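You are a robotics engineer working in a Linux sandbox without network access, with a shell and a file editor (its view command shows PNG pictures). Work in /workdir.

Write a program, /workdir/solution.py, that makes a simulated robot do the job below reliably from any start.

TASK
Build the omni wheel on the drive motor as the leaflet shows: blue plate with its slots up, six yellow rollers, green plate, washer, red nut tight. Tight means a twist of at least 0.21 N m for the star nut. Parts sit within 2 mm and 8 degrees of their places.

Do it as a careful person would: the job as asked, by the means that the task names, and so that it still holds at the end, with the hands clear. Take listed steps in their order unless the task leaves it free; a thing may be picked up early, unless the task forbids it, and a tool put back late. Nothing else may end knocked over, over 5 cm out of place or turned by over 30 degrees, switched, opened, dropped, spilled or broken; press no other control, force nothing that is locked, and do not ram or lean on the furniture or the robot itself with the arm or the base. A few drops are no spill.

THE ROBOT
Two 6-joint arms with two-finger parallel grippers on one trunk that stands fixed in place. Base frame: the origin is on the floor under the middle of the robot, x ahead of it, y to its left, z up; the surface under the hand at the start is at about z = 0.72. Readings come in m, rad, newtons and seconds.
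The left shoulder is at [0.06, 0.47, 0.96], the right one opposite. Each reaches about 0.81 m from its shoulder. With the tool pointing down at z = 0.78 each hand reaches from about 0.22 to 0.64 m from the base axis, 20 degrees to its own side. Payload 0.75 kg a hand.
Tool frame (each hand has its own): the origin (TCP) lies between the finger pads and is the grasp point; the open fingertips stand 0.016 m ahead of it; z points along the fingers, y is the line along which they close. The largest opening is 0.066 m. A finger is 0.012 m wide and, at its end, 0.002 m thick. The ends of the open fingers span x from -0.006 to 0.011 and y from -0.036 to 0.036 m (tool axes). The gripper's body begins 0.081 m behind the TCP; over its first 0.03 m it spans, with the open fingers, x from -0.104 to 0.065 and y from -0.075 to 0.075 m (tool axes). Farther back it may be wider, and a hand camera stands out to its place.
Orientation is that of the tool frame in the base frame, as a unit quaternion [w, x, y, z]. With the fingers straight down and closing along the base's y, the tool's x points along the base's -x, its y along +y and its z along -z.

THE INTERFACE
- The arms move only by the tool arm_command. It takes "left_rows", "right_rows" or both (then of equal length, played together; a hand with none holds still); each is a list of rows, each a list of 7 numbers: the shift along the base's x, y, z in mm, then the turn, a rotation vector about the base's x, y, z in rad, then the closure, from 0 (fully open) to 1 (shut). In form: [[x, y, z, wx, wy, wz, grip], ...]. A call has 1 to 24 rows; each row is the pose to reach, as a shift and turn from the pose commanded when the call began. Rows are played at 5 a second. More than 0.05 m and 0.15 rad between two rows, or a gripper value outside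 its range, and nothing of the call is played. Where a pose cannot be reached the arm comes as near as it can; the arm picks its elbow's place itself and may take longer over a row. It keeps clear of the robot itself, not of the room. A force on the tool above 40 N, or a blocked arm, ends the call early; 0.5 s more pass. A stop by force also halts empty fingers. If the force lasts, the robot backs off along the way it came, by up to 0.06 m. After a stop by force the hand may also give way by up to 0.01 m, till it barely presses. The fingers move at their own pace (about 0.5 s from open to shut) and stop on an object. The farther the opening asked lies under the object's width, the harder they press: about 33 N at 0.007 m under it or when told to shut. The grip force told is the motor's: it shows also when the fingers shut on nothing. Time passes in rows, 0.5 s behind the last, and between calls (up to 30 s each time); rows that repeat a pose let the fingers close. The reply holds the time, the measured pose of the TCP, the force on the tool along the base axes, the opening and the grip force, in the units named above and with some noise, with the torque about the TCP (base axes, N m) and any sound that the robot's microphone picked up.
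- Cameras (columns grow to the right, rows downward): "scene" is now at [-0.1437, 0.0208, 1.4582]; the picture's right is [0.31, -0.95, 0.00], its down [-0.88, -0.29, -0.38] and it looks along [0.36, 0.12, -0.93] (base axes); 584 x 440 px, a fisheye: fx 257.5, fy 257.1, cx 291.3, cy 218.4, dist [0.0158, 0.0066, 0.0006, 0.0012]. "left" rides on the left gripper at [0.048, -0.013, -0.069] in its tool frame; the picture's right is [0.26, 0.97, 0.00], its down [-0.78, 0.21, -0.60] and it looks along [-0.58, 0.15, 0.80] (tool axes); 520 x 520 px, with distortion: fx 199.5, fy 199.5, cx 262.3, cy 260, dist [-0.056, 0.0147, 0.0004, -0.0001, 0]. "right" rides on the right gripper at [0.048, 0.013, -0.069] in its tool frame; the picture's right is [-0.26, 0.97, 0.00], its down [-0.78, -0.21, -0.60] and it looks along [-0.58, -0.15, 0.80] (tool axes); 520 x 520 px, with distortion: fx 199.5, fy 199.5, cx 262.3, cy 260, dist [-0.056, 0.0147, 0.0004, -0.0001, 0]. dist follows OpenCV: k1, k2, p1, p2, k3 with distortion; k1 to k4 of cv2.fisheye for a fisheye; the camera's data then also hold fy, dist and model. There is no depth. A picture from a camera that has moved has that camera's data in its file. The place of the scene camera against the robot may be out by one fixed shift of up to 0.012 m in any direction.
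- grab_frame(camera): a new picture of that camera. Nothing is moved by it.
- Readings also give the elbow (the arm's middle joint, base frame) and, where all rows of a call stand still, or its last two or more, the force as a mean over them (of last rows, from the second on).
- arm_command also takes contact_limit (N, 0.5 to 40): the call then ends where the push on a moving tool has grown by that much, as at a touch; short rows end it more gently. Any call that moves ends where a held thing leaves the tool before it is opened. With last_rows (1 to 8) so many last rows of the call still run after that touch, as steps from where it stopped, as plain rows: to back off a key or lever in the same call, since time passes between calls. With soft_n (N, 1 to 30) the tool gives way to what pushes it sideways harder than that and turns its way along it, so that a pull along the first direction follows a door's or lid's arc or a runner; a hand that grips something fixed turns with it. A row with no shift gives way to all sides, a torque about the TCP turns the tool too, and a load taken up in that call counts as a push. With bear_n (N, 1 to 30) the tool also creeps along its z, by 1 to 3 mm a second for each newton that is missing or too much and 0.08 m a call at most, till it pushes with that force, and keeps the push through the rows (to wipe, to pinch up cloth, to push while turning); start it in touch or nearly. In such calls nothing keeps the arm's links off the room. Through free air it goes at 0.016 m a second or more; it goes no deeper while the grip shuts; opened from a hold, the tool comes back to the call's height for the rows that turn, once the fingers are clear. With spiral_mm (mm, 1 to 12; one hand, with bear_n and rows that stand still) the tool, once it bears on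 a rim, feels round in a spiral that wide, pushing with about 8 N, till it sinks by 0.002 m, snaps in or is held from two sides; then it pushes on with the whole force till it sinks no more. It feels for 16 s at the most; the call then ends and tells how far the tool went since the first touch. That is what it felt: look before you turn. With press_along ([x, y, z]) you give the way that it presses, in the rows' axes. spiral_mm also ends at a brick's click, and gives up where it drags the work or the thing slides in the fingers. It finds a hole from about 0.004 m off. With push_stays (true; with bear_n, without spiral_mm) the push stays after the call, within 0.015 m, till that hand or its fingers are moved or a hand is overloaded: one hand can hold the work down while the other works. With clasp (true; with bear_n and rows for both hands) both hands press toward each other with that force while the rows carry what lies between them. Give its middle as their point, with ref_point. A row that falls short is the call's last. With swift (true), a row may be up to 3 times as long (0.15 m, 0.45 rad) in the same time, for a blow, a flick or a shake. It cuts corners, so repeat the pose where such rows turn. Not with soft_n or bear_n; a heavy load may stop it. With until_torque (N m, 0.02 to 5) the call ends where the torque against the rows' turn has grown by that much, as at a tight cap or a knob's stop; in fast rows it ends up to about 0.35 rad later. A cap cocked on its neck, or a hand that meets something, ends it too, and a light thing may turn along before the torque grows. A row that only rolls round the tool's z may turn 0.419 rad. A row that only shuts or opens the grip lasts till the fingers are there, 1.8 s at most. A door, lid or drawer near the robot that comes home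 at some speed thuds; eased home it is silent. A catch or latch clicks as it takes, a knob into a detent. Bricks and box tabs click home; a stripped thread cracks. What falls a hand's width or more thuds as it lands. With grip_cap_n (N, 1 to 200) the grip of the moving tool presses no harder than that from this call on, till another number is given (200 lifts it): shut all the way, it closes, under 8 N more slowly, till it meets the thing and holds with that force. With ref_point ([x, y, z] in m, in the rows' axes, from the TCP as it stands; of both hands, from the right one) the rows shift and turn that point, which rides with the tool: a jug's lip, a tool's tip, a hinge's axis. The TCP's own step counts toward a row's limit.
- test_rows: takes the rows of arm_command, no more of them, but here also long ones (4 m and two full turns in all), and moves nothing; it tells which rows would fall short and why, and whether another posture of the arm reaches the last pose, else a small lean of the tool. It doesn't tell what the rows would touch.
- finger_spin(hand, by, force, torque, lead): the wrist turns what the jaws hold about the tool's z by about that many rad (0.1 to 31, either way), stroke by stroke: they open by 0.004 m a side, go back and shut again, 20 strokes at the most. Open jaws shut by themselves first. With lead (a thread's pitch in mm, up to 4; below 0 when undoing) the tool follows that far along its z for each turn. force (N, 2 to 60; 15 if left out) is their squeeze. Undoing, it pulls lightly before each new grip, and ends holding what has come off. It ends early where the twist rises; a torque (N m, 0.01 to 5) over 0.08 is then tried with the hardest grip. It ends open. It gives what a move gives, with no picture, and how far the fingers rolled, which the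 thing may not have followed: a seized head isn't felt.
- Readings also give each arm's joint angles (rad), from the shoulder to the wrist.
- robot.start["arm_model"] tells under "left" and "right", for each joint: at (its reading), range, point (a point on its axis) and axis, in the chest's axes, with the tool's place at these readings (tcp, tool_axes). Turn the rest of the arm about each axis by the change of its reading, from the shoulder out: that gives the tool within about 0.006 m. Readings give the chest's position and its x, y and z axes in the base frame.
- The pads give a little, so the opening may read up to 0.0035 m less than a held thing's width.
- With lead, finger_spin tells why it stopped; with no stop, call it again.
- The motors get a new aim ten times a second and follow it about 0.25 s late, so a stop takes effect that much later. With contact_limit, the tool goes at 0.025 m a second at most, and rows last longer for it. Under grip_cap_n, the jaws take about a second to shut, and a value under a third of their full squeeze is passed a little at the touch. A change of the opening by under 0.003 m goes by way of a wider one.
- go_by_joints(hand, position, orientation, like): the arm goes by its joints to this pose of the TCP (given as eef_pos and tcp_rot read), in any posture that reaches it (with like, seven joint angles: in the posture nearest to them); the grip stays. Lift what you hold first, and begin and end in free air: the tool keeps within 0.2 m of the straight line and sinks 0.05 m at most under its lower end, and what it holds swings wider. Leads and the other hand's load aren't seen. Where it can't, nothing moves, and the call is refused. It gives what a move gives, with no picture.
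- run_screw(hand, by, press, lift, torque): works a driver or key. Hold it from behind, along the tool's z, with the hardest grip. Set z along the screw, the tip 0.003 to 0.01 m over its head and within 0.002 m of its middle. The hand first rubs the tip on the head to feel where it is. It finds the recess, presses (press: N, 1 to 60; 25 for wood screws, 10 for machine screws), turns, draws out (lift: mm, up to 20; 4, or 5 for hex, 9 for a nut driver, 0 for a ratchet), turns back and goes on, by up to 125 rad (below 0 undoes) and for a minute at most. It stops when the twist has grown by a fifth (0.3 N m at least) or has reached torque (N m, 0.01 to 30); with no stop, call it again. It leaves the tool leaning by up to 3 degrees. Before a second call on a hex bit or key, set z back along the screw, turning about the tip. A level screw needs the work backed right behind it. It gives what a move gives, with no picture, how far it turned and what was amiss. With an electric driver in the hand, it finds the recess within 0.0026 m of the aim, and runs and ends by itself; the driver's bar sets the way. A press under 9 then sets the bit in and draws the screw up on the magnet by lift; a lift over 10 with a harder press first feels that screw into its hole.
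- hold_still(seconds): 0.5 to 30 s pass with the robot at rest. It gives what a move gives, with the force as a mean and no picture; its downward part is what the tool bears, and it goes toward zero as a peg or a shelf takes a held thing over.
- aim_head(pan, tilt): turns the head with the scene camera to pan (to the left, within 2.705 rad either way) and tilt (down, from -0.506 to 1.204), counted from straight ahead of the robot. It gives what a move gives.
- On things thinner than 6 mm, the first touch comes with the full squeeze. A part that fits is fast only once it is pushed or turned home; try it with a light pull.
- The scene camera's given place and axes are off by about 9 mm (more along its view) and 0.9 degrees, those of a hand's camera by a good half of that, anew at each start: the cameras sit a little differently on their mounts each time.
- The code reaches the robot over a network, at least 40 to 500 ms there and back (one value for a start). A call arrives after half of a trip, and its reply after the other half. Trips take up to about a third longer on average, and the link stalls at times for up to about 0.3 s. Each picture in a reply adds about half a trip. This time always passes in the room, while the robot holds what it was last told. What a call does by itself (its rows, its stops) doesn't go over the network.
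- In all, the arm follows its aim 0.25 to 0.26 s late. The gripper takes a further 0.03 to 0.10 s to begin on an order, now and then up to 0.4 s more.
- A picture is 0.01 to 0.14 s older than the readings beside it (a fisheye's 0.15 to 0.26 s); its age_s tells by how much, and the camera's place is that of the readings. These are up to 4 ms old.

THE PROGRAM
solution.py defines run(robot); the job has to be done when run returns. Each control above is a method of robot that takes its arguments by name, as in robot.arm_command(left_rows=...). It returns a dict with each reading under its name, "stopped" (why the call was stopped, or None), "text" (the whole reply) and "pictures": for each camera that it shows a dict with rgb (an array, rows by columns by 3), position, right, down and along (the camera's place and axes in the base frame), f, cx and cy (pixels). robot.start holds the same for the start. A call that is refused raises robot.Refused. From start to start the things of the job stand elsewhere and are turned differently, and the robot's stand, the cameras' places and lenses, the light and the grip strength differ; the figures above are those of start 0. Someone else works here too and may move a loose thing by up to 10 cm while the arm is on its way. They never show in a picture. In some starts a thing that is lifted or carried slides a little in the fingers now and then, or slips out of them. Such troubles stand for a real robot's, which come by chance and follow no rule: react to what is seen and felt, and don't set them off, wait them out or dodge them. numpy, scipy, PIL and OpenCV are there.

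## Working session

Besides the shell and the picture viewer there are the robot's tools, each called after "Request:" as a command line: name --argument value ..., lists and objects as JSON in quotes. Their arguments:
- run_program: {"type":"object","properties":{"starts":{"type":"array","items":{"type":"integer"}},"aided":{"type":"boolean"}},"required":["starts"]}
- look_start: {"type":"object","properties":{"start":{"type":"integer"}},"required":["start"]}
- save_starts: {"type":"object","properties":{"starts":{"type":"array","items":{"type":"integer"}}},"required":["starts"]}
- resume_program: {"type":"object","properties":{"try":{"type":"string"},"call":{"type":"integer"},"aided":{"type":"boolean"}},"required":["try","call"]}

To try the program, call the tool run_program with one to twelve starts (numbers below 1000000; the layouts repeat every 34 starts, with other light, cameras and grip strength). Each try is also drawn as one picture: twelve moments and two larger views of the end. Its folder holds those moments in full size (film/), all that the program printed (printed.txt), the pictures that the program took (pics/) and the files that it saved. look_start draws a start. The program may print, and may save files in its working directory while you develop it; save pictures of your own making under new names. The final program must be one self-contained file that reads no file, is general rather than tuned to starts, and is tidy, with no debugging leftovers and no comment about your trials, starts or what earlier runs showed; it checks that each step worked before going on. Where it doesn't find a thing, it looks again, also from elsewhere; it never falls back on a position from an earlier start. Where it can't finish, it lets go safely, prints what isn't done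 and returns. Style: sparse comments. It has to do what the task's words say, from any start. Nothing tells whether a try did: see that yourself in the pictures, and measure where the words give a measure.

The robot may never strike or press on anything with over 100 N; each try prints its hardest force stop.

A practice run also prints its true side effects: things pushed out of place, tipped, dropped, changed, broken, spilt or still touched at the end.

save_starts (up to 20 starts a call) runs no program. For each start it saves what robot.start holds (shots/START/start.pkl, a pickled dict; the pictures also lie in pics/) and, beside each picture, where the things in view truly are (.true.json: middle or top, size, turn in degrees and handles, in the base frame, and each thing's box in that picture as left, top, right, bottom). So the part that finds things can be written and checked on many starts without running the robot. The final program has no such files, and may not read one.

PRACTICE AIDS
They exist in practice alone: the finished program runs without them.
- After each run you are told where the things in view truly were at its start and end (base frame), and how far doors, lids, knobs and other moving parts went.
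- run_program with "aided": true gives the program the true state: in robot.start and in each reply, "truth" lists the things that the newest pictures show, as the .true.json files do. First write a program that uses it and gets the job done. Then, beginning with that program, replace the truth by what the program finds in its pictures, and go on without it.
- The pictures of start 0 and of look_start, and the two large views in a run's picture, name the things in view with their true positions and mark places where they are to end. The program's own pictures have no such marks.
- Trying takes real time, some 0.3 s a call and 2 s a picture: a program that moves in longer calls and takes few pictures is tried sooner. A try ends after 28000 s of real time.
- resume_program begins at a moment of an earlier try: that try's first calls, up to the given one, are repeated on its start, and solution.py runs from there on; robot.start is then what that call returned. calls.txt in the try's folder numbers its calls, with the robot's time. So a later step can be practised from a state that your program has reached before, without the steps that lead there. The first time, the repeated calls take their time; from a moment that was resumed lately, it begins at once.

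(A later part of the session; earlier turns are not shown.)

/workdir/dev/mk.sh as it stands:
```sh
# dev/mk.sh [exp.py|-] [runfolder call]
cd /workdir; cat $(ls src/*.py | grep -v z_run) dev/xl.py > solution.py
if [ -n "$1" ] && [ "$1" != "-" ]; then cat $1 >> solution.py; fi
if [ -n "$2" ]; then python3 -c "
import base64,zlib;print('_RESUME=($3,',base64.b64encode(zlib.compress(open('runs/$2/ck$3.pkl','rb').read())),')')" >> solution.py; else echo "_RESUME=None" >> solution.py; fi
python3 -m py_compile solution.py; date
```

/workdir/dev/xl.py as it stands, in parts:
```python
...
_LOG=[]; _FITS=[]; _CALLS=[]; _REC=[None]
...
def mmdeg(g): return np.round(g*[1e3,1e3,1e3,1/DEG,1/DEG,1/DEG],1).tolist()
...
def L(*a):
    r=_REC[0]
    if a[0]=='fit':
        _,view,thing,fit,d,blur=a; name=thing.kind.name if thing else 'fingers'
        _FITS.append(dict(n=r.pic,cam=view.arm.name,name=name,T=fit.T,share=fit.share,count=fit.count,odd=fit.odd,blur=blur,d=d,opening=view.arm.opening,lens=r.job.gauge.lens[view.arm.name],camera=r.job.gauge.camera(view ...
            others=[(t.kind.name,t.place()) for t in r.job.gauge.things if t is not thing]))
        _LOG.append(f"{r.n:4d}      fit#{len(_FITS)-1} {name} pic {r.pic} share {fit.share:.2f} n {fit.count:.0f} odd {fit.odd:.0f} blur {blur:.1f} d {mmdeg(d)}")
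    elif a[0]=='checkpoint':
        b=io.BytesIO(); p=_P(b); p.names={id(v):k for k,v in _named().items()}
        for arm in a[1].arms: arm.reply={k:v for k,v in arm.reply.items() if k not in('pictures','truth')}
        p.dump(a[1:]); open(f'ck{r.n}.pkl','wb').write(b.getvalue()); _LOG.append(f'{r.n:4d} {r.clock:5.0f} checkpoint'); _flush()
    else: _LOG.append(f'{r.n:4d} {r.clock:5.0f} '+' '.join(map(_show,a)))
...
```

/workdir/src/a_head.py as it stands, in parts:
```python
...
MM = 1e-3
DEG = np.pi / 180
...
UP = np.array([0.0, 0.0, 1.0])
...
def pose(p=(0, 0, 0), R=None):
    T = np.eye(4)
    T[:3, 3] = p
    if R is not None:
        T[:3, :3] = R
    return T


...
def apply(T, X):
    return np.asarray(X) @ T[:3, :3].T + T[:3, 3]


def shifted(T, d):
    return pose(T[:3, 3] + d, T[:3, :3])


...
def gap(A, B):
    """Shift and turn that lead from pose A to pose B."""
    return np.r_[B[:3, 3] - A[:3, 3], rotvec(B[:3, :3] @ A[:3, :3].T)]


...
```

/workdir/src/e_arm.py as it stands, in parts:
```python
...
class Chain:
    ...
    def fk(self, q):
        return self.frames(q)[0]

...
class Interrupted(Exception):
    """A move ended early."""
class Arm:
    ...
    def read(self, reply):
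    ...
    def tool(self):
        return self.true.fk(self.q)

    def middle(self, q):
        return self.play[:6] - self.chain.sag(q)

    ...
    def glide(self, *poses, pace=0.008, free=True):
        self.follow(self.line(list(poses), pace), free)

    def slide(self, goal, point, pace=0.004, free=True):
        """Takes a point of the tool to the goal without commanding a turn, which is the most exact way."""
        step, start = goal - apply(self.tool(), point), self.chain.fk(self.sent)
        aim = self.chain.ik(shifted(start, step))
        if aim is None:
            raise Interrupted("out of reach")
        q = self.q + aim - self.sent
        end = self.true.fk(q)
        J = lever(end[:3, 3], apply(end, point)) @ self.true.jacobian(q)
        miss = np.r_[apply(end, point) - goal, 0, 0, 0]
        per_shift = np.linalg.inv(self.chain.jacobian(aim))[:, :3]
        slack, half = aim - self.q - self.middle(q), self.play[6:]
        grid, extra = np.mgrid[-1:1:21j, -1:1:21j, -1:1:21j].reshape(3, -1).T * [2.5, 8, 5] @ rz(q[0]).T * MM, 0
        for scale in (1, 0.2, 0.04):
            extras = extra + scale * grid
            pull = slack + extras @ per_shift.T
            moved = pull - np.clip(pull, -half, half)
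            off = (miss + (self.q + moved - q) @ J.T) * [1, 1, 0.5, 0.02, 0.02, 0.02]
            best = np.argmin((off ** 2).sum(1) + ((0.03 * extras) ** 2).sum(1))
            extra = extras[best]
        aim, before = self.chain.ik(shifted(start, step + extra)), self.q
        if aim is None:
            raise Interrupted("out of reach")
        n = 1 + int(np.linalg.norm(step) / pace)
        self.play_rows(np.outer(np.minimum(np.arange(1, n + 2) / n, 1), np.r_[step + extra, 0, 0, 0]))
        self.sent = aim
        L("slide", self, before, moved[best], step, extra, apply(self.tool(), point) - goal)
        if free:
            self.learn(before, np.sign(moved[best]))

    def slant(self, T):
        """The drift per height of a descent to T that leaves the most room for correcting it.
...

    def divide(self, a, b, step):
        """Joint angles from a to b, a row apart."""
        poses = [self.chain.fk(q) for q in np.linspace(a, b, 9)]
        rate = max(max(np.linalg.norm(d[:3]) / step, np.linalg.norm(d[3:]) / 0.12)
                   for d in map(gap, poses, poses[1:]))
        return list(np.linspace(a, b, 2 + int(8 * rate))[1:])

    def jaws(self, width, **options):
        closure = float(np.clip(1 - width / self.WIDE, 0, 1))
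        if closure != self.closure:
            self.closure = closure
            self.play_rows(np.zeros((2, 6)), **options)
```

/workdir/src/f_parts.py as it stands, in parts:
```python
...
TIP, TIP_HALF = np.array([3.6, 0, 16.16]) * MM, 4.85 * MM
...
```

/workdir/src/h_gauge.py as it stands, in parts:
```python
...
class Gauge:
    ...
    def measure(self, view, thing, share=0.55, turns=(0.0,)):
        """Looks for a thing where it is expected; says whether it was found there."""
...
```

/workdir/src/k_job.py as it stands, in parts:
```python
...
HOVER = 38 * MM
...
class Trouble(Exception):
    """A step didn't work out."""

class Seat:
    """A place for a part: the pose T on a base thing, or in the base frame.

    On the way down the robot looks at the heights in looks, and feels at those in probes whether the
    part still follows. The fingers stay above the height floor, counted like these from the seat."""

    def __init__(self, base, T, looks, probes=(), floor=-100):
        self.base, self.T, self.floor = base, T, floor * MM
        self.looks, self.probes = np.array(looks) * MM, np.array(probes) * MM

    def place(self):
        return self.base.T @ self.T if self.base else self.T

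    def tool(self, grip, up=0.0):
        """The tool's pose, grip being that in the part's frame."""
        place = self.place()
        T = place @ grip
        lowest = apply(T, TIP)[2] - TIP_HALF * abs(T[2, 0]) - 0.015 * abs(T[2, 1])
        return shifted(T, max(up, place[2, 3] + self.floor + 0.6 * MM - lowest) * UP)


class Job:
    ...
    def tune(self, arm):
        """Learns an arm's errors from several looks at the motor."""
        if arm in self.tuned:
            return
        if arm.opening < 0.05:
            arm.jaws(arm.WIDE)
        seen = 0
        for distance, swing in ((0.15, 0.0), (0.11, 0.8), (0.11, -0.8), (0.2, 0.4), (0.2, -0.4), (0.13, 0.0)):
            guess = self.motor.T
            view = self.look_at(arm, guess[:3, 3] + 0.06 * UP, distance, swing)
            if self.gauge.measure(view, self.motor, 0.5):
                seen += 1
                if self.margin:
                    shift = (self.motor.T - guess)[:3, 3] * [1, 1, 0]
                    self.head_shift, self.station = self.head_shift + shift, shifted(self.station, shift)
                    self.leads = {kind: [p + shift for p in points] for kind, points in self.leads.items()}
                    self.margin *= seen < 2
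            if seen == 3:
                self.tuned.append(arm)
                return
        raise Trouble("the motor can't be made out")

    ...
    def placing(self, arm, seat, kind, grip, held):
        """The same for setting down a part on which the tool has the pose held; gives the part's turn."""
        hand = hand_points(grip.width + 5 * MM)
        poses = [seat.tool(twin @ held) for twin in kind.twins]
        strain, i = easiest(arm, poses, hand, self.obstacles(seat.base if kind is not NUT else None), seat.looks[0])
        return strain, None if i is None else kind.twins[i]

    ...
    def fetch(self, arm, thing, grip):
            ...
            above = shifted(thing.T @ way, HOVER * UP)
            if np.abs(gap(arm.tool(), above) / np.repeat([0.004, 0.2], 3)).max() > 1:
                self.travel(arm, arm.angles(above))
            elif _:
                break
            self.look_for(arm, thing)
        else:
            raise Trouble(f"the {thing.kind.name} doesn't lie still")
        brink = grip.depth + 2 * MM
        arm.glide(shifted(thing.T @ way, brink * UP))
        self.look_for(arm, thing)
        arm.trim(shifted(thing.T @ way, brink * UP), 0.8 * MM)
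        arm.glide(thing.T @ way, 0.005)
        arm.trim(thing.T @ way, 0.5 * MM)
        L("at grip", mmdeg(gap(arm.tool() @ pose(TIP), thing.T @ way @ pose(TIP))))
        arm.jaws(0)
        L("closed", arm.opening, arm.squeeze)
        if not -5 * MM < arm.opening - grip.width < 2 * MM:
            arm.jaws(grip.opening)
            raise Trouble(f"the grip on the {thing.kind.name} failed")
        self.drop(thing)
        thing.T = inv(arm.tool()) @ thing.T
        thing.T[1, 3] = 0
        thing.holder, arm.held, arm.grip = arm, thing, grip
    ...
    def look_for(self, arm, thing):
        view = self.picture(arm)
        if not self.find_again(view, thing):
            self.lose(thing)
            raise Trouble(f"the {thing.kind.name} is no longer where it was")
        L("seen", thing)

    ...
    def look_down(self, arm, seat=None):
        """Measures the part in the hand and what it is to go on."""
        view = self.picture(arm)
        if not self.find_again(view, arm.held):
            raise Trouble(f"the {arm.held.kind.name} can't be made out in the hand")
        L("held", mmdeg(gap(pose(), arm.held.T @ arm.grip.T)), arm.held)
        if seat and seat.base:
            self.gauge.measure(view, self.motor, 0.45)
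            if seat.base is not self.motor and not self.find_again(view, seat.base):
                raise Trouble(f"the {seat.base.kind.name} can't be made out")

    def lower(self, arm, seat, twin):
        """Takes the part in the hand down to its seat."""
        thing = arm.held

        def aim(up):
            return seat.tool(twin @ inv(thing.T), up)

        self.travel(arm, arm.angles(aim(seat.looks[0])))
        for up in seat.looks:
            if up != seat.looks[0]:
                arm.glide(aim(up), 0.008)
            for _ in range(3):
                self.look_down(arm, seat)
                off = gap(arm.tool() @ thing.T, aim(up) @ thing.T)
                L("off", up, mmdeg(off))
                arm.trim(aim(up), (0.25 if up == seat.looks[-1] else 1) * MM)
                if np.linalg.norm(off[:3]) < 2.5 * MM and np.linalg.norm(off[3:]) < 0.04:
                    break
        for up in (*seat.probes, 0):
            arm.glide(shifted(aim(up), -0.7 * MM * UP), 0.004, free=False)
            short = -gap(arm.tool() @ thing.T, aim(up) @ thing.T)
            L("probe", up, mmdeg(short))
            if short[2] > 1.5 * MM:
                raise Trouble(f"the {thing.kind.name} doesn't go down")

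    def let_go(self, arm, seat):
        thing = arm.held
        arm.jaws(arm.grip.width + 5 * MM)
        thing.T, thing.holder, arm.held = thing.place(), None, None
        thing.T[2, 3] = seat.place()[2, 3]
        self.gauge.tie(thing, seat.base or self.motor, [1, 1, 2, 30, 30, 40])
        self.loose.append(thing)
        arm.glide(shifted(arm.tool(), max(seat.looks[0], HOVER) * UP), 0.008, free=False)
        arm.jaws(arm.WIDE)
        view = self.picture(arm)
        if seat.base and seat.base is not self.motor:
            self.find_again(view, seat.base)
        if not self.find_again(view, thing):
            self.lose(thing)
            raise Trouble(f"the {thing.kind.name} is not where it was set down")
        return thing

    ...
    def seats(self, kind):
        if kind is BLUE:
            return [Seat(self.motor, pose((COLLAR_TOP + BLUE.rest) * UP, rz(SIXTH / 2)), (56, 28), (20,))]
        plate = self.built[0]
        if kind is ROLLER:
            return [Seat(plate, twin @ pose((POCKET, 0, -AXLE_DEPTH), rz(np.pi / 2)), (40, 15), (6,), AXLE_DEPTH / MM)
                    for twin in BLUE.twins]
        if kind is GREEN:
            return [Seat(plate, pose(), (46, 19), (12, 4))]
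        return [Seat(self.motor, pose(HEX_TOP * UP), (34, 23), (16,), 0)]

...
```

View /workdir/tmp/a.png

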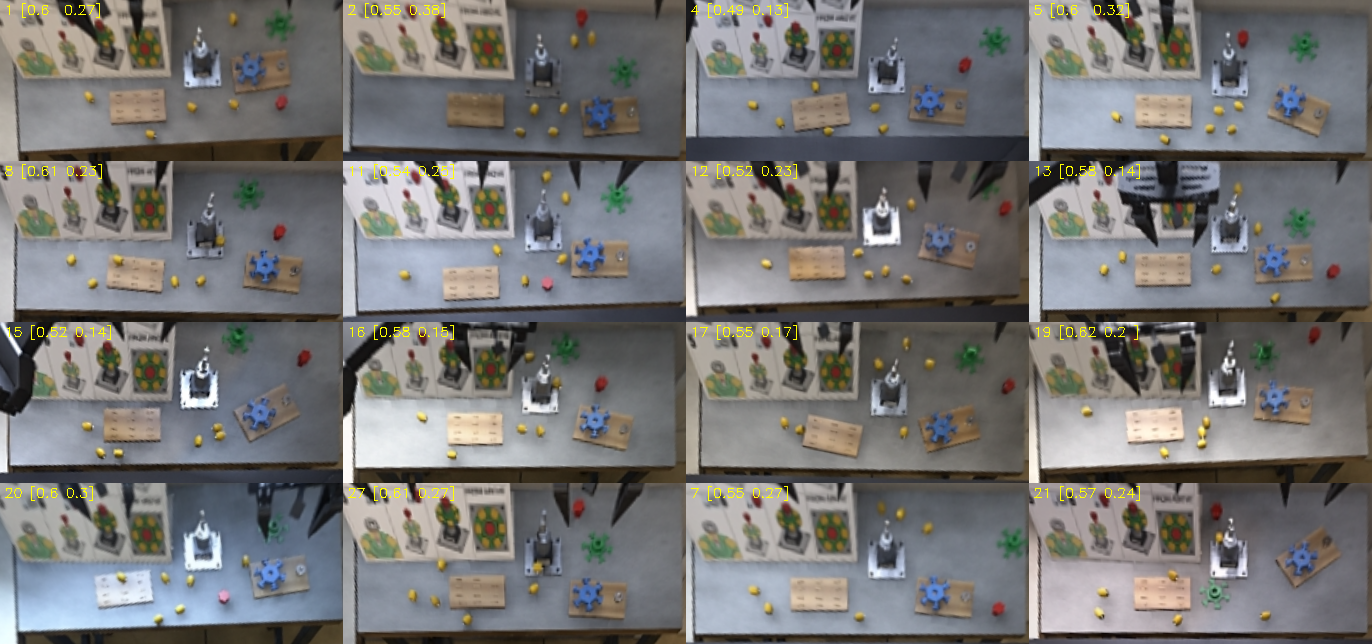

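```bash
cd /workdir && python3 - <<'E'
s=open('src/e_arm.py').read()
s=s.replace('''        slack, half = aim - self.q - self.middle(q), self.play[6:]
''','''        slack, load = aim - self.q - self.middle(q), self.sent - self.q - self.middle(self.q)
        low, high = np.minimum(-self.play[6:], load), np.maximum(self.play[6:], load)
''').replace("moved = pull - np.clip(pull, -half, half)\n            off","moved = pull - np.clip(pull, low, high)\n            off")
s=s.replace('''    def divide(''','''    def land(self, aim, point, gate, look, within):
        """Comes down till a point of the tool is where it would be at the pose aim().

        From gate mm above it, look() may still change the aim."""
        def above(up):
            return shifted(aim(), MM * (up * UP + min(up, 10) * self.slant(aim())))

        for attempt in range(4):
            self.glide(*[above(gate + 11)] * bool(attempt), above(gate + 6), pace=0.005)
            self.slide(apply(above(gate), point), point)
            if attempt < 2:
                look()
            off = gap(self.tool() @ pose(point), above(gate) @ pose(point))
            L("gate", mmdeg(off))
            if np.linalg.norm(off[:2]) > 3 * MM or np.linalg.norm(off[3:]) > 0.03:
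                continue
            for up in (0.4 * gate, 0, 0):
                self.slide(apply(above(up), point), point)
                off = gap(self.tool() @ pose(point), aim() @ pose(point))
                if not up and np.linalg.norm(off[:3] * [1, 1, 0.4]) < within * (1 + attempt / 2):
                    L("landed", mmdeg(off))
                    return
        raise Interrupted("the arm doesn't come to its aim")

    def divide(''')
open('src/e_arm.py','w').write(s)

s=open('src/k_job.py').read()
a=s.index("class Seat:"); b=s.index("    def place(self):")
s=s[:a]+'''class Seat:
    """A place for a part: the pose T on a base thing, or in the base frame.

    The part touches nothing above the height brink; at those in probes the robot feels whether it
    still follows. The fingers stay above the height floor, counted like these in mm from the seat."""

    def __init__(self, base, T, brink, probes=(), floor=-100):
        self.base, self.T, self.floor = base, T, floor * MM
        self.brink, self.hover, self.probes = brink * MM, (brink + 29) * MM, np.array(probes) * MM

'''+s[b:]
s=s.replace("seat.looks[0]","seat.hover")
s=s.replace("self.gauge.measure(view, self.motor, 0.5):","self.gauge.measure(view, self.motor, 0.66, np.arange(-12, 13, 3) * DEG if self.margin else (0.0,)):")
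a=s.index("        brink = grip.depth + 2 * MM"); b=s.index("        arm.jaws(0)")
s=s[:a]+'''        arm.land(lambda: thing.T @ way, TIP, grip.depth / MM + 3, lambda: self.look_for(arm, thing), 0.8 * MM)
'''+s[b:]
a=s.index("        for up in seat.looks:"); b=s.index("    def let_go(")
s=s[:a]+'''        self.look_down(arm, seat)
        arm.land(lambda: aim(seat.brink), thing.T[:3, 3], 8, lambda: self.look_down(arm, seat), 0.35 * MM)
        for up in (*seat.probes, 0):
            goal = apply(aim(up), thing.T[:3, 3])
            for _ in range(3):
                arm.slide(goal, thing.T[:3, 3], free=False)
                short = thing.place()[:3, 3] - goal
                if short[2] < 0.7 * MM:
                    break
            if short[2] > 1.6 * MM:
                raise Trouble(f"the {thing.kind.name} doesn't go down")

'''+s[b:]
s=s.replace("arm.glide(shifted(arm.tool(), max(seat.hover, HOVER) * UP), 0.008, free=False)","arm.glide(shifted(arm.tool(), seat.hover * UP), free=False)")
s=s.replace("(56, 28), (20,))","26.5, (22, 12))").replace("(40, 15), (6,), AXLE","12.5, (7,), AXLE").replace("(46, 19), (12, 4))","17.5, (13, 7, 3))").replace("(34, 23), (16,), 0)","21.5, (16, 8), 0)")
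s=s.replace('''L("held", mmdeg(gap(pose(), arm.held.T @ arm.grip.T)), arm.held)''','''L("held", mmdeg(min((gap(pose(), arm.held.T @ w @ arm.grip.T) for w in arm.held.kind.twins), key=lambda d: np.linalg.norm(d[3:]))), arm.held)''')
open('src/k_job.py','w').write(s)

s=open('dev/xl.py').read()
s=s.replace("    elif a[0]=='checkpoint':","""    elif a[0]=='slide':
        _,arm,before,pred,step,extra,err=a; f=lambda v,k=1:np.round(v*1e3,k).tolist()
        _LOG.append(f"{r.n:4d} {r.clock:5.0f}   slide {f(step)} extra {f(extra)} err {f(err)} | q-pred {f(arm.q-before-pred)} pred {[int(x) for x in f(pred,0)]}")
    elif a[0]=='follow':
        _,arm,q=a; _LOG.append(f"{r.n:4d} {r.clock:5.0f}   follow {arm.name[0]} err {mmdeg(gap(arm.true.fk(q),arm.tool()))} half {np.round(arm.play[6:]*1e3,1).tolist()} bend {arm.q[2]-arm.chain.crook:.2f}")
    elif a[0]=='checkpoint':""")
open('dev/xl.py','w').write(s)
E
cat > dev/log.sh <<'E'
# dev/log.sh run [grep -v pattern]
grep -v '^ *File\|^  *[a-z~^]' /workdir/runs/$1/log.txt | grep -v "${2:-XXXXX}" | cut -c1-200
E
sh dev/mk.sh
```

```text
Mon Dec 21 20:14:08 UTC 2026
```

Request:
run_program --starts '[0,18,31]' --aided true

```text
start 0: the program ran to its end; ended at 98 s after 55 calls; force stops 0; side effects: none; picture: runs/013_start0/film.png
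truly, at the start (base frame, m): slotted plate middle [0.392, -0.138, 0.742], turned -71.0 degrees; wheel roller middle [0.278, 0.31, 0.73], turned -59.0 degrees; wheel roller middle [0.281, 0.178, 0.73], turned 8.0 degrees; wheel roller middle [0.286, 0.049, 0.73], turned -111.0 degrees; wheel roller middle [0.364, 0.063, 0.73], turned -4.0 degrees; wheel roller middle [0.332, 0.163, 0.739], turned 120.0 degrees; wheel roller middle [0.417, 0.138, 0.73], turned 88.0 degrees; cover plate middle [0.558, -0.148, 0.728], turned 31.0 degrees; thick washer middle [0.406, -0.222, 0.741], turned -81.0 degrees; star nut middle [0.355, -0.014, 0.732], turned 143.0 degrees; plate holder middle [0.397, -0.167, 0.731], turned -81.0 degrees; roller holder middle [0.355, 0.2, 0.726], turned -90.0 degrees; wheel leaflet middle [0.543, 0.301, 0.853], turned -90.0 degrees
truly, at the end (base frame, m): slotted plate middle [0.45, 0.015, 0.805], turned 29.0 degrees; wheel roller middle [0.278, 0.31, 0.73], turned -59.0 degrees; wheel roller middle [0.281, 0.178, 0.73], turned 8.0 degrees; wheel roller middle [0.286, 0.049, 0.73], turned -111.0 degrees; wheel roller middle [0.364, 0.063, 0.73], turned -4.0 degrees; wheel roller middle [0.332, 0.163, 0.739], turned 120.0 degrees; wheel roller middle [0.417, 0.138, 0.73], turned 88.0 degrees; cover plate middle [0.558, -0.148, 0.728], turned 31.0 degrees; thick washer middle [0.406, -0.222, 0.741], turned -81.0 degrees; star nut middle [0.355, -0.014, 0.732], turned 143.0 degrees; roller holder middle [0.355, 0.2, 0.726], turned -90.0 degrees; wheel leaflet middle [0.543, 0.301, 0.853], turned -90.0 degrees; plate holder middle [0.397, -0.167, 0.731], turned -81.0 degrees
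, line 1549, in mount
    self.recover()
    ~~~~~~~~~~~~^^
  File "solution.py", line 1556, in recover
    raise RuntimeError("recover")
RuntimeError: recover

real 126 sim 98 calls 55

start 18: the program ran to its end; ended at 89 s after 49 calls; force stops 0; side effects: ow lower is still touched; picture: runs/013_start18/film.png
truly, at the start (base frame, m): slotted plate middle [0.384, -0.109, 0.742], turned -90.0 degrees; wheel roller middle [0.34, -0.002, 0.73], turned -163.0 degrees; wheel roller middle [0.32, 0.064, 0.73], turned 148.0 degrees; wheel roller middle [0.371, 0.322, 0.73], turned 155.0 degrees; wheel roller middle [0.384, 0.077, 0.73], turned -56.0 degrees; wheel roller middle [0.274, 0.116, 0.73], turned 67.0 degrees; wheel roller middle [0.271, 0.276, 0.73], turned -132.0 degrees; cover plate middle [0.535, -0.115, 0.728], turned 129.0 degrees; thick washer middle [0.369, -0.192, 0.741], turned -100.0 degrees; star nut middle [0.531, -0.26, 0.732], turned -68.0 degrees; plate holder middle [0.379, -0.138, 0.731], turned -100.0 degrees; wheel leaflet middle [0.54, 0.305, 0.853], turned -90.0 degrees; roller holder middle [0.355, 0.2, 0.726], turned -90.0 degrees
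truly, at the end (base frame, m): slotted plate middle [0.449, 0.015, 0.83], turned -29.0 degrees; wheel roller middle [0.34, -0.002, 0.73], turned -163.0 degrees; wheel roller middle [0.32, 0.064, 0.73], turned 148.0 degrees; wheel roller middle [0.371, 0.322, 0.73], turned 155.0 degrees; wheel roller middle [0.384, 0.077, 0.73], turned -56.0 degrees; wheel roller middle [0.274, 0.116, 0.73], turned 67.0 degrees; wheel roller middle [0.271, 0.276, 0.73], turned -132.0 degrees; cover plate middle [0.535, -0.115, 0.728], turned 129.0 degrees; thick washer middle [0.369, -0.192, 0.741], turned -100.0 degrees; star nut middle [0.531, -0.26, 0.732], turned -68.0 degrees; plate holder middle [0.379, -0.138, 0.731], turned -100.0 degrees; roller holder middle [0.355, 0.2, 0.726], turned -90.0 degrees; wheel leaflet middle [0.54, 0.305, 0.853], turned -90.0 degrees
, line 1549, in mount
    self.recover()
    ~~~~~~~~~~~~^^
  File "solution.py", line 1556, in recover
    raise RuntimeError("recover")
RuntimeError: recover

real 115 sim 89 calls 49

start 31: the program ran to its end; ended at 55 s after 33 calls; force stops 0; side effects: none; picture: runs/013_start31/film.png
truly, at the start (base frame, m): slotted plate middle [0.351, -0.147, 0.742], turned -60.0 degrees; wheel roller middle [0.327, 0.29, 0.73], turned -86.0 degrees; wheel roller middle [0.386, 0.041, 0.73], turned -158.0 degrees; wheel roller middle [0.318, 0.03, 0.73], turned -131.0 degrees; wheel roller middle [0.375, 0.284, 0.73], turned -120.0 degrees; wheel roller middle [0.361, -0.018, 0.73], turned 15.0 degrees; wheel roller middle [0.471, -0.145, 0.731], turned -166.0 degrees; cover plate middle [0.544, -0.203, 0.728], turned -98.0 degrees; thick washer middle [0.381, -0.227, 0.741], turned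 -70.0 degrees; star nut middle [0.566, -0.346, 0.732], turned 82.0 degrees; plate holder middle [0.362, -0.175, 0.731], turned -70.0 degrees; roller holder middle [0.355, 0.15, 0.726], turned -90.0 degrees; wheel leaflet middle [0.541, 0.255, 0.853], turned -90.0 degrees
truly, at the end (base frame, m): slotted plate middle [0.403, -0.116, 0.736], turned -82.0 degrees; wheel roller middle [0.327, 0.29, 0.73], turned -86.0 degrees; wheel roller middle [0.386, 0.041, 0.73], turned -158.0 degrees; wheel roller middle [0.318, 0.03, 0.73], turned -131.0 degrees; wheel roller middle [0.375, 0.284, 0.73], turned -120.0 degrees; wheel roller middle [0.361, -0.018, 0.73], turned 15.0 degrees; wheel roller middle [0.471, -0.145, 0.731], turned -166.0 degrees; cover plate middle [0.544, -0.203, 0.728], turned -98.0 degrees; thick washer middle [0.381, -0.227, 0.741], turned -70.0 degrees; star nut middle [0.566, -0.346, 0.732], turned 82.0 degrees; plate holder middle [0.362, -0.175, 0.731], turned -70.0 degrees; roller holder middle [0.355, 0.15, 0.726], turned -90.0 degrees; wheel leaflet middle [0.541, 0.255, 0.853], turned -90.0 degrees
, line 1549, in mount
    self.recover()
    ~~~~~~~~~~~~^^
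  File "solution.py", line 1556, in recover
    raise RuntimeError("recover")
RuntimeError: recover

real 71 sim 55 calls 33
```

```bash
cd /workdir && sh dev/log.sh 013_start0 | tail -n +22; echo; sh dev/log.sh 013_start18 | grep -v "fit.*\(washer\|roller\|nut\|green\)" | tail -n +5; echo; sh dev/log.sh 013_start31 | tail -n 22
```

```text
  14      fit#9 washer pic 14 share 0.88 n 37 odd 1 blur 3.9 d [2.2, 4.2, -5.1, -0.1, -2.1, 1.4]
  14    27 spotted washer@[392.9, -215.0, 747.9] yaw -2.4 tilt 0.8 | err [-13.1, 7.0, 6.9] yaw -0.0 tilt 0
  14      fit#10 washer pic 14 share 0.00 n 0 odd 0 blur 3.5 d [0.0, 0.0, 0.0, 0.0, 0.0, 0.0]
  14      fit#11 washer pic 14 share 0.00 n 0 odd 0 blur 3.3 d [0.0, 0.0, 0.0, 0.0, 0.0, 0.0]
  14    27 choose [[1.9]]
  14    27 plan right blue plate@[380.5, -133.7, 741.4] yaw 49.4 tilt 0.6 | err [-11.5, 4.3, -0.6] yaw 0.4 tilt 0 3 0
  16    36   follow r err [-0.4, -0.9, -0.5, 0.4, 0.2, 0.6] half [5.1, 13.7, 10.8, 4.3, 2.2, 5.2] bend 1.39
  17      fit#12 blue plate pic 17 share 0.90 n 201 odd 1 blur 2.0 d [1.0, -0.3, -0.6, 0.2, 0.1, 0.1]
  17    36 seen blue plate@[380.6, -133.5, 741.2] yaw 49.4 tilt 0.6 | err [-11.4, 4.5, -0.8] yaw 0.4 tilt 0
  18    38   follow r err [1.9, 1.7, 1.7, 0.1, -0.2, -0.3] half [5.3, 13.9, 10.6, 4.5, 1.8, 6.5] bend 1.37
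  19    40   slide [-1.9, -1.7, -7.7] extra [1.6, 2.2, -0.3] err [1.6, 2.0, -0.8] | q-pred [0.0, 2.5, -2.2, 0.1, 1.8, 1.2] pred [1, 17, 0, -5, -15, 9]
  20      fit#13 blue plate pic 20 share 0.88 n 199 odd 1 blur 1.0 d [-0.0, 0.1, -0.1, -0.4, 0.4, 0.3]
  20    40 seen blue plate@[380.6, -133.6, 741.3] yaw 49.5 tilt 0.2 | err [-11.4, 4.4, -0.7] yaw 0.5 tilt 0
  20    40 gate [-1.5, -2.5, 1.3, 0.0, -0.4, 0.4]
  21    41   slide [-1.0, -2.0, -4.9] extra [1.9, -5.4, 3.8] err [0.5, 0.8, 2.0] | q-pred [0.1, -0.9, -1.1, -0.3, -1.3, 0.5] pred [-1, 0, 16, -5, -19, 0]
  22    43   slide [-0.2, -0.4, -6.1] extra [-0.5, 4.0, -3.4] err [0.2, -0.2, -0.7] | q-pred [-0.6, 1.1, 0.8, -0.7, -2.9, -0.3] pred [0, 13, 0, -4, -11, 8]
  22    43 landed [-0.2, 0.2, 0.7, -0.2, -0.2, 0.1]
  23    44 closed 0.0444 33.5
  24    46   follow r err [-0.4, -0.1, -0.0, 0.0, 0.0, -0.1] half [5.6, 13.7, 7.8, 4.4, 1.5, 6.5] bend 1.38
  25      fit#14 blue plate pic 25 share 0.86 n 181 odd 2 blur 2.5 d [0.3, 1.3, 0.9, -0.2, 0.3, 0.5]
  25    46 held [-0.5, -0.2, -1.0, -0.4, -0.3, -0.1] blue plate@[381.3, -134.5, 779.7] yaw 49.4 tilt 0.6 | err [-11.7, 4.5, -0.3] yaw 0.4 tilt 0
  25    46 checkpoint
  26    52   follow r err [-2.5, -0.2, -1.0, -0.4, 0.1, 0.1] half [5.6, 13.7, 7.8, 4.4, 1.5, 6.5] bend 0.64
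  27      fit#15 blue plate pic 27 share 0.80 n 169 odd 0 blur 0.9 d [-0.0, -0.0, -0.1, -0.2, 0.1, 0.1]
  27    52 held [-0.4, -0.2, -1.1, -0.5, -0.6, -0.1] blue plate@[435.1, 19.8, 858.3] yaw 150.3 tilt 0.2 | err [-12.9, 4.8, -0.7] yaw 0.3 tilt 0
  27      fit#16 motor pic 27 share 0.82 n 216 odd 1 blur 1.9 d [0.3, -1.1, -0.3, 0.0, -0.1, 0.2]
  28    54   follow r err [-0.8, 1.6, 0.4, 0.2, 0.1, -0.1] half [5.6, 13.8, 8.1, 4.5, 1.8, 6.5] bend 0.64
  29    55   slide [0.7, -1.7, -6.4] extra [0.3, 0.7, 0.2] err [0.2, 1.3, 0.8] | q-pred [1.5, -0.4, -1.1, -1.4, -4.1, 0.4] pred [-3, 5, 11, 0, -13, 0]
  30      fit#17 blue plate pic 30 share 0.81 n 167 odd 0 blur 0.9 d [-0.0, -0.0, -0.1, 0.0, 0.1, 0.0]
  30    55 held [-0.3, -0.2, -1.1, -0.6, -0.5, -0.1] blue plate@[437.5, 20.5, 838.5] yaw 150.0 tilt 0.4 | err [-12.5, 4.5, -0.5] yaw -0.0 tilt 0
  30      fit#18 motor pic 30 share 0.79 n 243 odd 1 blur 0.3 d [-0.2, 0.2, -0.5, -0.1, -0.0, -0.0]
  30    55 gate [-0.3, -0.8, -0.4, -0.3, 0.0, 0.1]
  31    57   slide [-0.4, -0.9, -5.2] extra [0.1, 0.1, -2.2] err [0.1, 0.8, -2.1] | q-pred [1.0, 5.0, -2.4, -0.8, -3.6, 3.6] pred [0, 2, 12, 0, -12, 0]
  32    58   slide [-0.2, -0.9, -1.1] extra [0.2, 0.4, 1.4] err [-0.2, 0.1, -0.5] | q-pred [0.1, -0.1, 1.8, 0.9, -2.0, -0.6] pred [-1, 0, 3, 0, 0, 0]
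  32    58 landed [0.2, -0.1, 0.5, -0.2, -0.2, 0.3]
  33    59   slide [0.2, -0.1, -4.0] extra [-0.0, 0.1, -1.8] err [0.7, 1.3, 1.6] | q-pred [0.1, 1.4, -7.4, 1.0, 1.8, -0.5] pred [0, 4, 7, 0, -12, 0]
  34    60   slide [-0.7, -1.3, -1.6] extra [0.3, 0.5, 3.5] err [0.1, 0.6, -0.3] | q-pred [0.3, -0.2, 1.4, 0.7, -4.0, -0.4] pred [0, 0, 5, 0, 0, 0]
  35    62   slide [-0.1, -0.6, -9.7] extra [-3.6, 2.7, -4.3] err [-0.2, 0.7, 0.5] | q-pred [0.4, -1.5, 2.0, 1.8, -4.0, 0.4] pred [0, 5, 24, -1, -33, 0]
  36    63   slide [0.2, -0.7, -12.5] extra [3.2, -1.4, 0.2] err [0.1, 0.9, 1.3] | q-pred [0.7, -1.2, -1.4, 0.1, -0.6, -0.5] pred [-1, 18, 7, 0, -21, 0]
  37    64   slide [-0.1, -0.9, -1.3] extra [0.1, 0.3, 0.7] err [0.0, 0.8, 1.4] | q-pred [0.8, -0.8, -2.6, 0.0, 0.9, -0.0] pred [-1, 0, 4, 0, -2, 0]
  38    65   slide [-0.0, -0.8, -1.4] extra [0.1, 0.2, 0.9] err [0.3, 1.0, 1.3] | q-pred [0.5, 0.2, -4.3, 0.3, 1.3, -1.0] pred [-1, 0, 4, 0, -3, 0]
  40    70   follow r err [0.5, 1.0, -0.4, 0.3, -0.1, 0.2] half [6.0, 13.8, 9.3, 4.4, 0.8, 6.1] bend 0.64
  42      fit#19 blue plate pic 42 share 0.88 n 170 odd 1 blur 2.1 d [-0.9, 0.2, -0.8, 0.6, -1.0, -0.4]
  42    71 sits [0.1, -0.0, 0.5, -0.4, -0.2, -0.9] blue plate@[437.0, 19.5, 804.0] yaw 149.1 tilt 0.4 | err [-13.0, 4.5, -1.0] yaw 0.1 tilt 0
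  42    71 checkpoint
  42    71 checkpoint
  43    76   follow r err [0.8, -0.0, 2.7, -0.1, -1.1, 0.2] half [6.0, 13.8, 9.3, 4.4, 0.8, 6.1] bend 2.03
  44    81   follow l err [-1.2, -1.0, -0.5, 0.0, -0.0, -0.7] half [4.2, 5.9, 7.5, 3.0, 1.7, 3.2] bend 1.05
  45      fit#20 motor pic 45 share 0.63 n 125 odd 8 blur 13.2 d [19.0, 15.1, 7.5, -1.5, -1.0, 1.5]
  46    84   follow l err [2.4, 1.0, 0.5, -0.3, 0.2, 0.0] half [3.2, 5.5, 7.5, 2.9, 1.7, 3.8] bend 0.87
  47      fit#21 motor pic 47 share 0.51 n 117 odd 6 blur 14.4 d [-8.7, 25.3, 6.3, -2.7, -2.0, 1.0]
  48    88   follow l err [-0.0, 1.4, -0.9, 0.2, 0.0, 0.5] half [3.9, 5.5, 7.3, 2.8, 2.1, 3.9] bend 0.87
  49      fit#22 motor pic 49 share 0.51 n 140 odd 7 blur 14.5 d [20.5, -2.9, -1.3, 0.0, -0.7, 1.5]
  50    92   follow l err [-0.3, -0.5, -8.3, 0.9, 0.5, -0.3] half [3.4, 5.4, 6.6, 3.2, 2.1, 5.0] bend 0.95
  51      fit#23 motor pic 51 share 0.56 n 90 odd 7 blur 13.0 d [11.1, 28.2, 11.0, -2.2, 0.3, 0.5]
  52    96   follow l err [0.6, 0.2, 0.0, -0.2, -0.2, -0.1] half [3.1, 8.5, 6.5, 3.0, 2.3, 5.6] bend 0.95
  53      fit#24 motor pic 53 share 0.71 n 132 odd 4 blur 13.1 d [29.6, 1.4, 5.7, -0.6, 1.2, 2.2]
  54    98   follow l err [0.3, -0.1, 5.7, -0.4, -0.3, -0.1] half [2.8, 8.5, 6.5, 3.0, 1.8, 5.1] bend 1.04
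  55      fit#25 motor pic 55 share 0.64 n 151 odd 1 blur 1.0 d [0.1, -0.7, 1.3, -0.0, 0.1, 0.2]
  55    98 trouble the motor can't be made out
  55    98 Traceback (most recent call last):
<run_path>.Trouble: the motor can't be made out

During handling of the above exception, another exception occurred:

Traceback (most recent call last):
RuntimeError: recover


   6     9 leads {'blue plate': [[0.391, -0.102, 0.728]], 'roller': [[0.383, 0.083, 0.735], [0.375, 0.324, 0.735], [0.275, 0.124, 0.735], [0.278, 0.283, 0.735], [0.321, 0.071, 0.735], [0.338, 0.007, 0
   6     9 checkpoint
   7    16   follow r err [-1.5, -1.1, 0.7, -0.4, -0.1, 0.7] half [4.1, 8.8, 8.7, 2.8, 1.5, 3.2] bend 0.77
   8      fit#2 motor pic 8 share 0.85 n 286 odd 5 blur 17.9 d [-13.5, -9.5, -2.4, 1.5, 5.4, -6.8]
   9    20   follow r err [0.9, -1.1, -0.8, -0.0, -0.2, -0.2] half [3.3, 11.1, 8.4, 2.8, 1.8, 3.6] bend 0.54
  10      fit#3 motor pic 10 share 0.81 n 284 odd 10 blur 1.4 d [1.4, 3.2, 1.8, -0.6, 0.6, 0.2]
  11    26   follow r err [2.9, -1.6, -5.8, -0.6, 0.3, 0.3] half [2.9, 11.0, 9.0, 2.9, 2.1, 3.9] bend 0.74
  12      fit#4 motor pic 12 share 0.84 n 298 odd 3 blur 1.6 d [-2.1, -0.2, 1.6, -0.1, -0.1, -0.4]
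  13    30   follow r err [-0.1, 1.9, 2.3, 0.3, -0.3, -0.6] half [4.4, 14.1, 9.4, 1.7, 2.4, 5.4] bend 1.40
  14      fit#5 blue plate pic 14 share 0.83 n 122 odd 8 blur 7.1 d [1.2, 7.1, -11.8, 1.1, 20.1, -20.9]
  14    30 spotted blue plate@[390.9, -109.1, 741.7] yaw 28.9 tilt 0.2 | err [6.9, -0.1, -0.3] yaw -1.1 tilt 0
  14    30 spotted nut@[536.1, -265.5, 732.3] yaw 50.5 tilt 0.5 | err [5.1, -5.5, 0.3] yaw -1.5 tilt 0
  14    30 spotted roller@[350.4, -0.3, 728.5] yaw 13.5 tilt 1.0 | err [10.4, 1.7, -1.5] yaw -3.5 tilt 0
  14    30 rings [(1.43, array([ 0.375, -0.193,  0.742])), (1.2, array([ 0.378, -0.196,  0.732])), (0.96, array([ 0.378, -0.198,  0.722])), (0.66, array([0.331, 0.044, 0.732])), (0.66, array([0.332, 0
  14    30 spotted washer@[374.3, -192.7, 743.4] yaw 0.2 tilt 0.7 | err [5.3, -0.7, 2.4] yaw 0.0 tilt 0
  14    30 choose [[2.0]]
  14    30 plan right blue plate@[391.5, -109.5, 742.5] yaw 28.7 tilt 0.1 | err [7.5, -0.5, 0.5] yaw -1.3 tilt 0 3 0
  16    39   follow r err [-0.4, -1.4, -3.1, -0.4, 0.4, 0.3] half [4.9, 13.9, 9.4, 0.9, 2.1, 6.8] bend 1.43
  17      fit#14 blue plate pic 17 share 0.89 n 180 odd 0 blur 2.1 d [-0.1, -0.0, -0.6, 0.3, -0.2, 0.1]
  17    39 seen blue plate@[391.3, -109.5, 742.8] yaw 28.5 tilt 0.4 | err [7.3, -0.5, 0.8] yaw -1.5 tilt 0
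  18    42   follow r err [1.4, 1.3, 1.6, 0.1, -0.3, 0.4] half [5.2, 12.5, 9.3, 1.0, 2.1, 7.5] bend 1.43
  19      fit#15 blue plate pic 19 share 0.89 n 183 odd 0 blur 0.7 d [0.2, -0.1, -0.1, 0.1, 0.0, 0.0]
  19    42 seen blue plate@[391.3, -109.3, 742.8] yaw 28.6 tilt 0.5 | err [7.3, -0.3, 0.8] yaw -1.4 tilt 0
  20    45   follow r err [1.1, -0.8, 0.5, 0.0, -0.4, -0.5] half [5.1, 12.0, 7.5, 1.8, 2.5, 6.9] bend 1.45
  21    46   slide [-1.2, 0.8, -6.5] extra [-2.7, 2.2, 0.1] err [0.3, -0.8, -0.1] | q-pred [-1.1, 0.3, 0.1, -1.6, -0.2, -1.4] pred [3, 14, 0, -4, -11, 18]
  22      fit#16 blue plate pic 22 share 0.87 n 172 odd 1 blur 1.0 d [-0.2, 0.4, 0.1, -0.4, 0.1, 0.1]
  22    46 seen blue plate@[391.5, -109.6, 743.0] yaw 28.7 tilt 0.1 | err [7.5, -0.6, 1.0] yaw -1.3 tilt 0
  22    46 gate [1.0, 0.1, 0.5, 0.1, 0.0, 1.0]
  23    48   slide [1.4, 0.6, -5.7] extra [2.1, -3.7, -0.2] err [-1.1, -0.2, -0.0] | q-pred [2.2, -0.1, 1.2, -2.9, -1.5, -2.7] pred [-3, 12, 0, -1, -15, 0]
  24    50   slide [1.4, 0.6, -4.1] extra [-0.7, -1.6, -0.1] err [-2.3, -2.0, -1.1] | q-pred [-0.4, 1.4, 0.7, 7.8, 3.7, -0.8] pred [-3, 9, 0, -1, -9, 0]
  25    51   slide [2.3, 2.0, 1.1] extra [1.4, 2.8, 2.8] err [-0.5, 0.3, 0.6] | q-pred [-0.2, 1.4, -7.1, 10.3, 8.2, -13.5] pred [0, 6, -16, 0, 15, -1]
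  25    51 landed [0.5, -0.3, -0.6, 0.4, -0.7, 0.7]
  26    52 closed 0.0444 33.1
  27    54   follow r err [-1.3, 0.1, -0.2, 0.1, 0.2, 0.2] half [5.5, 12.9, 5.2, 3.7, 0.6, 6.5] bend 1.42
  28      fit#17 blue plate pic 28 share 0.89 n 163 odd 3 blur 2.3 d [0.4, 1.4, 0.7, -0.4, 0.8, 0.6]
  28    54 held [-0.4, -0.2, 0.2, -1.2, -1.0, -0.4] blue plate@[391.2, -108.5, 781.9] yaw 29.0 tilt 0.9 | err [7.2, -0.5, 0.9] yaw -1.0 tilt 1
  28    54 checkpoint
  29    60   follow r err [-2.9, -0.6, 0.1, 0.0, 0.5, 0.5] half [5.5, 12.9, 5.2, 3.7, 0.6, 6.5] bend 0.54
  30      fit#18 blue plate pic 30 share 0.84 n 153 odd 26 blur 0.9 d [-0.1, -1.7, 1.7, 1.4, -0.9, -0.0]
  30    60 held [0.1, -0.1, 2.0, -0.9, 0.4, 0.1] blue plate@[456.4, 12.7, 859.1] yaw 88.6 tilt 1.4 | err [7.4, -1.3, 2.1] yaw -0.4 tilt 2
  30      fit#19 motor pic 30 share 0.82 n 249 odd 1 blur 1.8 d [0.6, -0.3, -1.0, 0.1, -0.1, -0.1]
  31    62   follow r err [0.5, 2.4, 1.0, 0.2, -0.1, 0.1] half [5.5, 13.1, 5.6, 3.6, 1.0, 6.0] bend 0.59
  32    64   slide [-0.6, -2.4, -7.0] extra [1.0, 1.2, 0.1] err [1.0, 1.2, 1.0] | q-pred [-0.1, -2.1, 2.2, 0.4, -9.3, -0.3] pred [-2, 0, 22, 1, -16, -3]
  33      fit#20 blue plate pic 33 share 0.19 n 34 odd 0 blur 0.8 d [0.0, -0.1, -0.1, 0.2, -0.0, -0.1]
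  33      fit#21 blue plate pic 33 share 0.85 n 142 odd 4 blur 6.2 d [-0.3, -3.9, 3.6, 7.5, -2.7, -1.8]
  33    64 held [-0.2, 0.1, 7.7, 0.3, 8.5, 0.3] blue plate@[460.1, 14.2, 834.9] yaw 88.3 tilt 7.7 | err [8.1, -1.8, 0.9] yaw -1.7 tilt 8
  33      fit#22 motor pic 33 share 0.81 n 284 odd 1 blur 0.4 d [0.1, 0.4, -0.4, -0.1, -0.0, -0.2]
  33    64 gate [-2.0, -1.9, 4.5, 7.1, -3.0, 0.6]
  34    68   follow r err [0.6, 0.4, -3.3, 0.1, 0.2, -0.1] half [5.7, 13.5, 7.0, 3.1, 3.4, 6.0] bend 0.87
  35    69   slide [-0.6, -0.6, -2.7] extra [0.8, 0.7, 0.0] err [1.2, 1.0, 2.5] | q-pred [-0.8, -2.8, -0.7, 2.5, -5.3, -1.5] pred [0, 3, 2, 0, 0, -1]
  36      fit#23 blue plate pic 36 share 0.85 n 144 odd 0 blur 0.8 d [0.0, -0.0, 0.0, 0.2, 0.1, 0.1]
  36    69 held [-0.2, 0.1, 7.8, 0.2, 8.6, 0.3] blue plate@[460.3, 14.5, 841.8] yaw 88.6 tilt 0.3 | err [8.3, -1.5, 0.8] yaw -1.4 tilt 0
  36      fit#24 motor pic 36 share 0.86 n 299 odd 2 blur 0.7 d [0.3, 0.8, -0.5, -0.2, 0.2, -0.1]
  36    69 gate [-1.7, -0.9, -2.0, -0.3, -0.1, 0.1]
  37    71   slide [-2.0, -1.2, -6.8] extra [-3.5, 5.0, 0.2] err [1.2, 0.1, 1.4] | q-pred [-1.3, -3.6, 4.4, 0.9, -8.4, -0.0] pred [1, 5, 12, 0, -9, 0]
  38    73   slide [-1.3, -0.3, -4.6] extra [0.6, 0.5, -0.3] err [0.4, 1.8, 0.4] | q-pred [1.6, 1.8, -2.8, -0.9, -5.6, 1.2] pred [1, 5, 5, 0, -5, 0]
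  39    74   slide [-0.4, -1.8, -0.4] extra [6.5, -2.3, 3.0] err [0.0, 0.8, -0.2] | q-pred [0.9, 0.3, 0.0, -0.1, -3.2, 1.1] pred [-2, 0, 0, 4, 8, -5]
  40    76   follow r err [0.1, 0.9, 0.3, 0.1, -0.3, 0.1] half [6.1, 13.4, 7.5, 3.1, 2.0, 6.1] bend 0.88
  41    78   slide [-0.2, -1.1, -6.3] extra [6.0, -3.8, 0.3] err [0.2, -0.1, 0.9] | q-pred [0.0, -3.2, 4.0, -1.1, -4.4, 1.1] pred [-2, 7, 8, 7, -9, -16]
  41    78 gate [-0.2, 0.1, -0.9, -0.0, 0.4, -0.5]
  42    79   slide [-0.5, -0.2, -5.7] extra [0.2, -0.2, -0.3] err [0.3, -0.1, -1.4] | q-pred [-0.4, 2.4, 0.4, 0.8, -2.4, 0.9] pred [0, 5, 10, 1, -15, -2]
  43    80   slide [-0.4, -0.1, -1.8] extra [-4.2, 4.8, 1.0] err [0.9, -0.7, -0.5] | q-pred [-0.9, 0.6, 0.6, -3.3, -1.7, 1.0] pred [1, 3, 0, -1, 0, 3]
  44    82   slide [-0.9, 0.7, 0.5] extra [-0.2, -0.4, -0.7] err [0.8, -0.2, -0.6] | q-pred [-1.5, 0.7, -0.6, 1.4, -1.4, -1.9] pred [2, 0, 0, 0, 0, 2]
  45    84   follow r err [-0.6, 0.5, 0.6, 0.3, 0.0, 0.1] half [6.3, 13.5, 7.7, 2.0, 1.2, 6.1] bend 0.88
  46    85   slide [0.5, -0.7, -6.6] extra [2.4, -1.9, 0.0] err [0.2, -0.6, 0.2] | q-pred [-2.4, -0.6, 0.4, 5.7, 1.6, -2.3] pred [-1, 7, 9, 1, -15, -8]
  46    85 gate [-0.2, 0.6, -0.2, -0.3, -0.1, -0.3]
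  47    87   slide [-0.5, 0.3, -5.0] extra [-5.3, 4.3, -0.2] err [1.2, 0.1, 0.1] | q-pred [-2.0, 2.2, -4.1, 2.9, 0.8, -0.2] pred [3, 5, 8, -6, -15, 3]
  48    88   slide [-1.3, -0.3, -3.3] extra [0.0, 0.0, 0.0] err [-0.9, 0.5, 0.2] | q-pred [1.7, -1.2, 1.6, -0.2, -0.4, 1.7] pred [2, 0, 12, 0, -12, 0]
  49    89   slide [0.9, -0.5, -0.2] extra [4.9, -4.5, 0.2] err [-1.3, 0.3, -0.9] | q-pred [1.5, 1.2, 1.0, 1.5, -0.5, 2.4] pred [-2, 0, 0, 2, 0, -7]
  49    89 trouble the arm doesn't come to its aim
  49    89 Traceback (most recent call last):
<run_path>.Interrupted: the arm doesn't come to its aim

During handling of the above exception, another exception occurred:

Traceback (most recent call last):
RuntimeError: recover


  26      fit#12 blue plate pic 26 share 0.85 n 208 odd 0 blur 1.0 d [0.1, -0.1, 0.0, -0.1, 0.2, 0.0]
  26    44 seen blue plate@[352.4, -149.5, 741.9] yaw -0.2 tilt 0.7 | err [1.4, -2.5, -0.1] yaw -0.2 tilt 0
  26    44 gate [0.5, -0.8, 1.3, -0.0, 0.2, 0.1]
  27    45   slide [1.0, -0.3, -4.8] extra [1.3, -2.2, -1.0] err [-1.1, -0.7, -0.2] | q-pred [0.7, -0.6, 2.0, -0.3, -2.0, -3.4] pred [-2, 11, 0, 1, -8, -5]
  28    46   slide [1.4, 1.1, -3.9] extra [-2.1, 6.6, 2.8] err [-1.4, -0.6, 0.5] | q-pred [0.3, -1.6, 1.1, 0.7, 2.5, -1.2] pred [0, 14, -10, 0, 1, 5]
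  29    47   slide [1.4, 0.6, -0.5] extra [4.2, -4.0, 0.0] err [-0.2, -0.5, -0.5] | q-pred [-0.4, 1.4, -0.5, -0.4, 1.9, 0.4] pred [-2, 5, -8, 0, 4, -1]
  29    47 landed [0.2, 0.5, 0.5, 0.4, -0.3, 0.0]
  30    49 closed 0.045 21.2
  31    51   follow r err [0.6, 1.0, -0.8, -0.2, 0.3, -0.1] half [6.5, 10.9, 7.7, 2.0, 2.7, 5.8] bend 1.47
  32      fit#13 blue plate pic 32 share 0.90 n 209 odd 3 blur 2.6 d [-0.4, -1.0, -1.6, 0.0, 0.3, -0.2]
  32    51 held [-0.2, 0.1, -1.0, 0.5, 0.1, -0.3] blue plate@[354.6, -148.3, 779.7] yaw -0.1 tilt 0.9 | err [0.6, -2.3, -0.3] yaw -0.1 tilt 0
  32    51 checkpoint
  33    55 STOPPED stopped in row 11 (right hand): the held thing left the tool; the commanded pose is now the measured one
  33    55 trouble stopped in row 11 (right hand): the held thing left the tool; the commanded pose is now the measured one
  33    55 Traceback (most recent call last):
<run_path>.Interrupted: stopped in row 11 (right hand): the held thing left the tool; the commanded pose is now the measured one

During handling of the above exception, another exception occurred:

Traceback (most recent call last):
RuntimeError: recover
```

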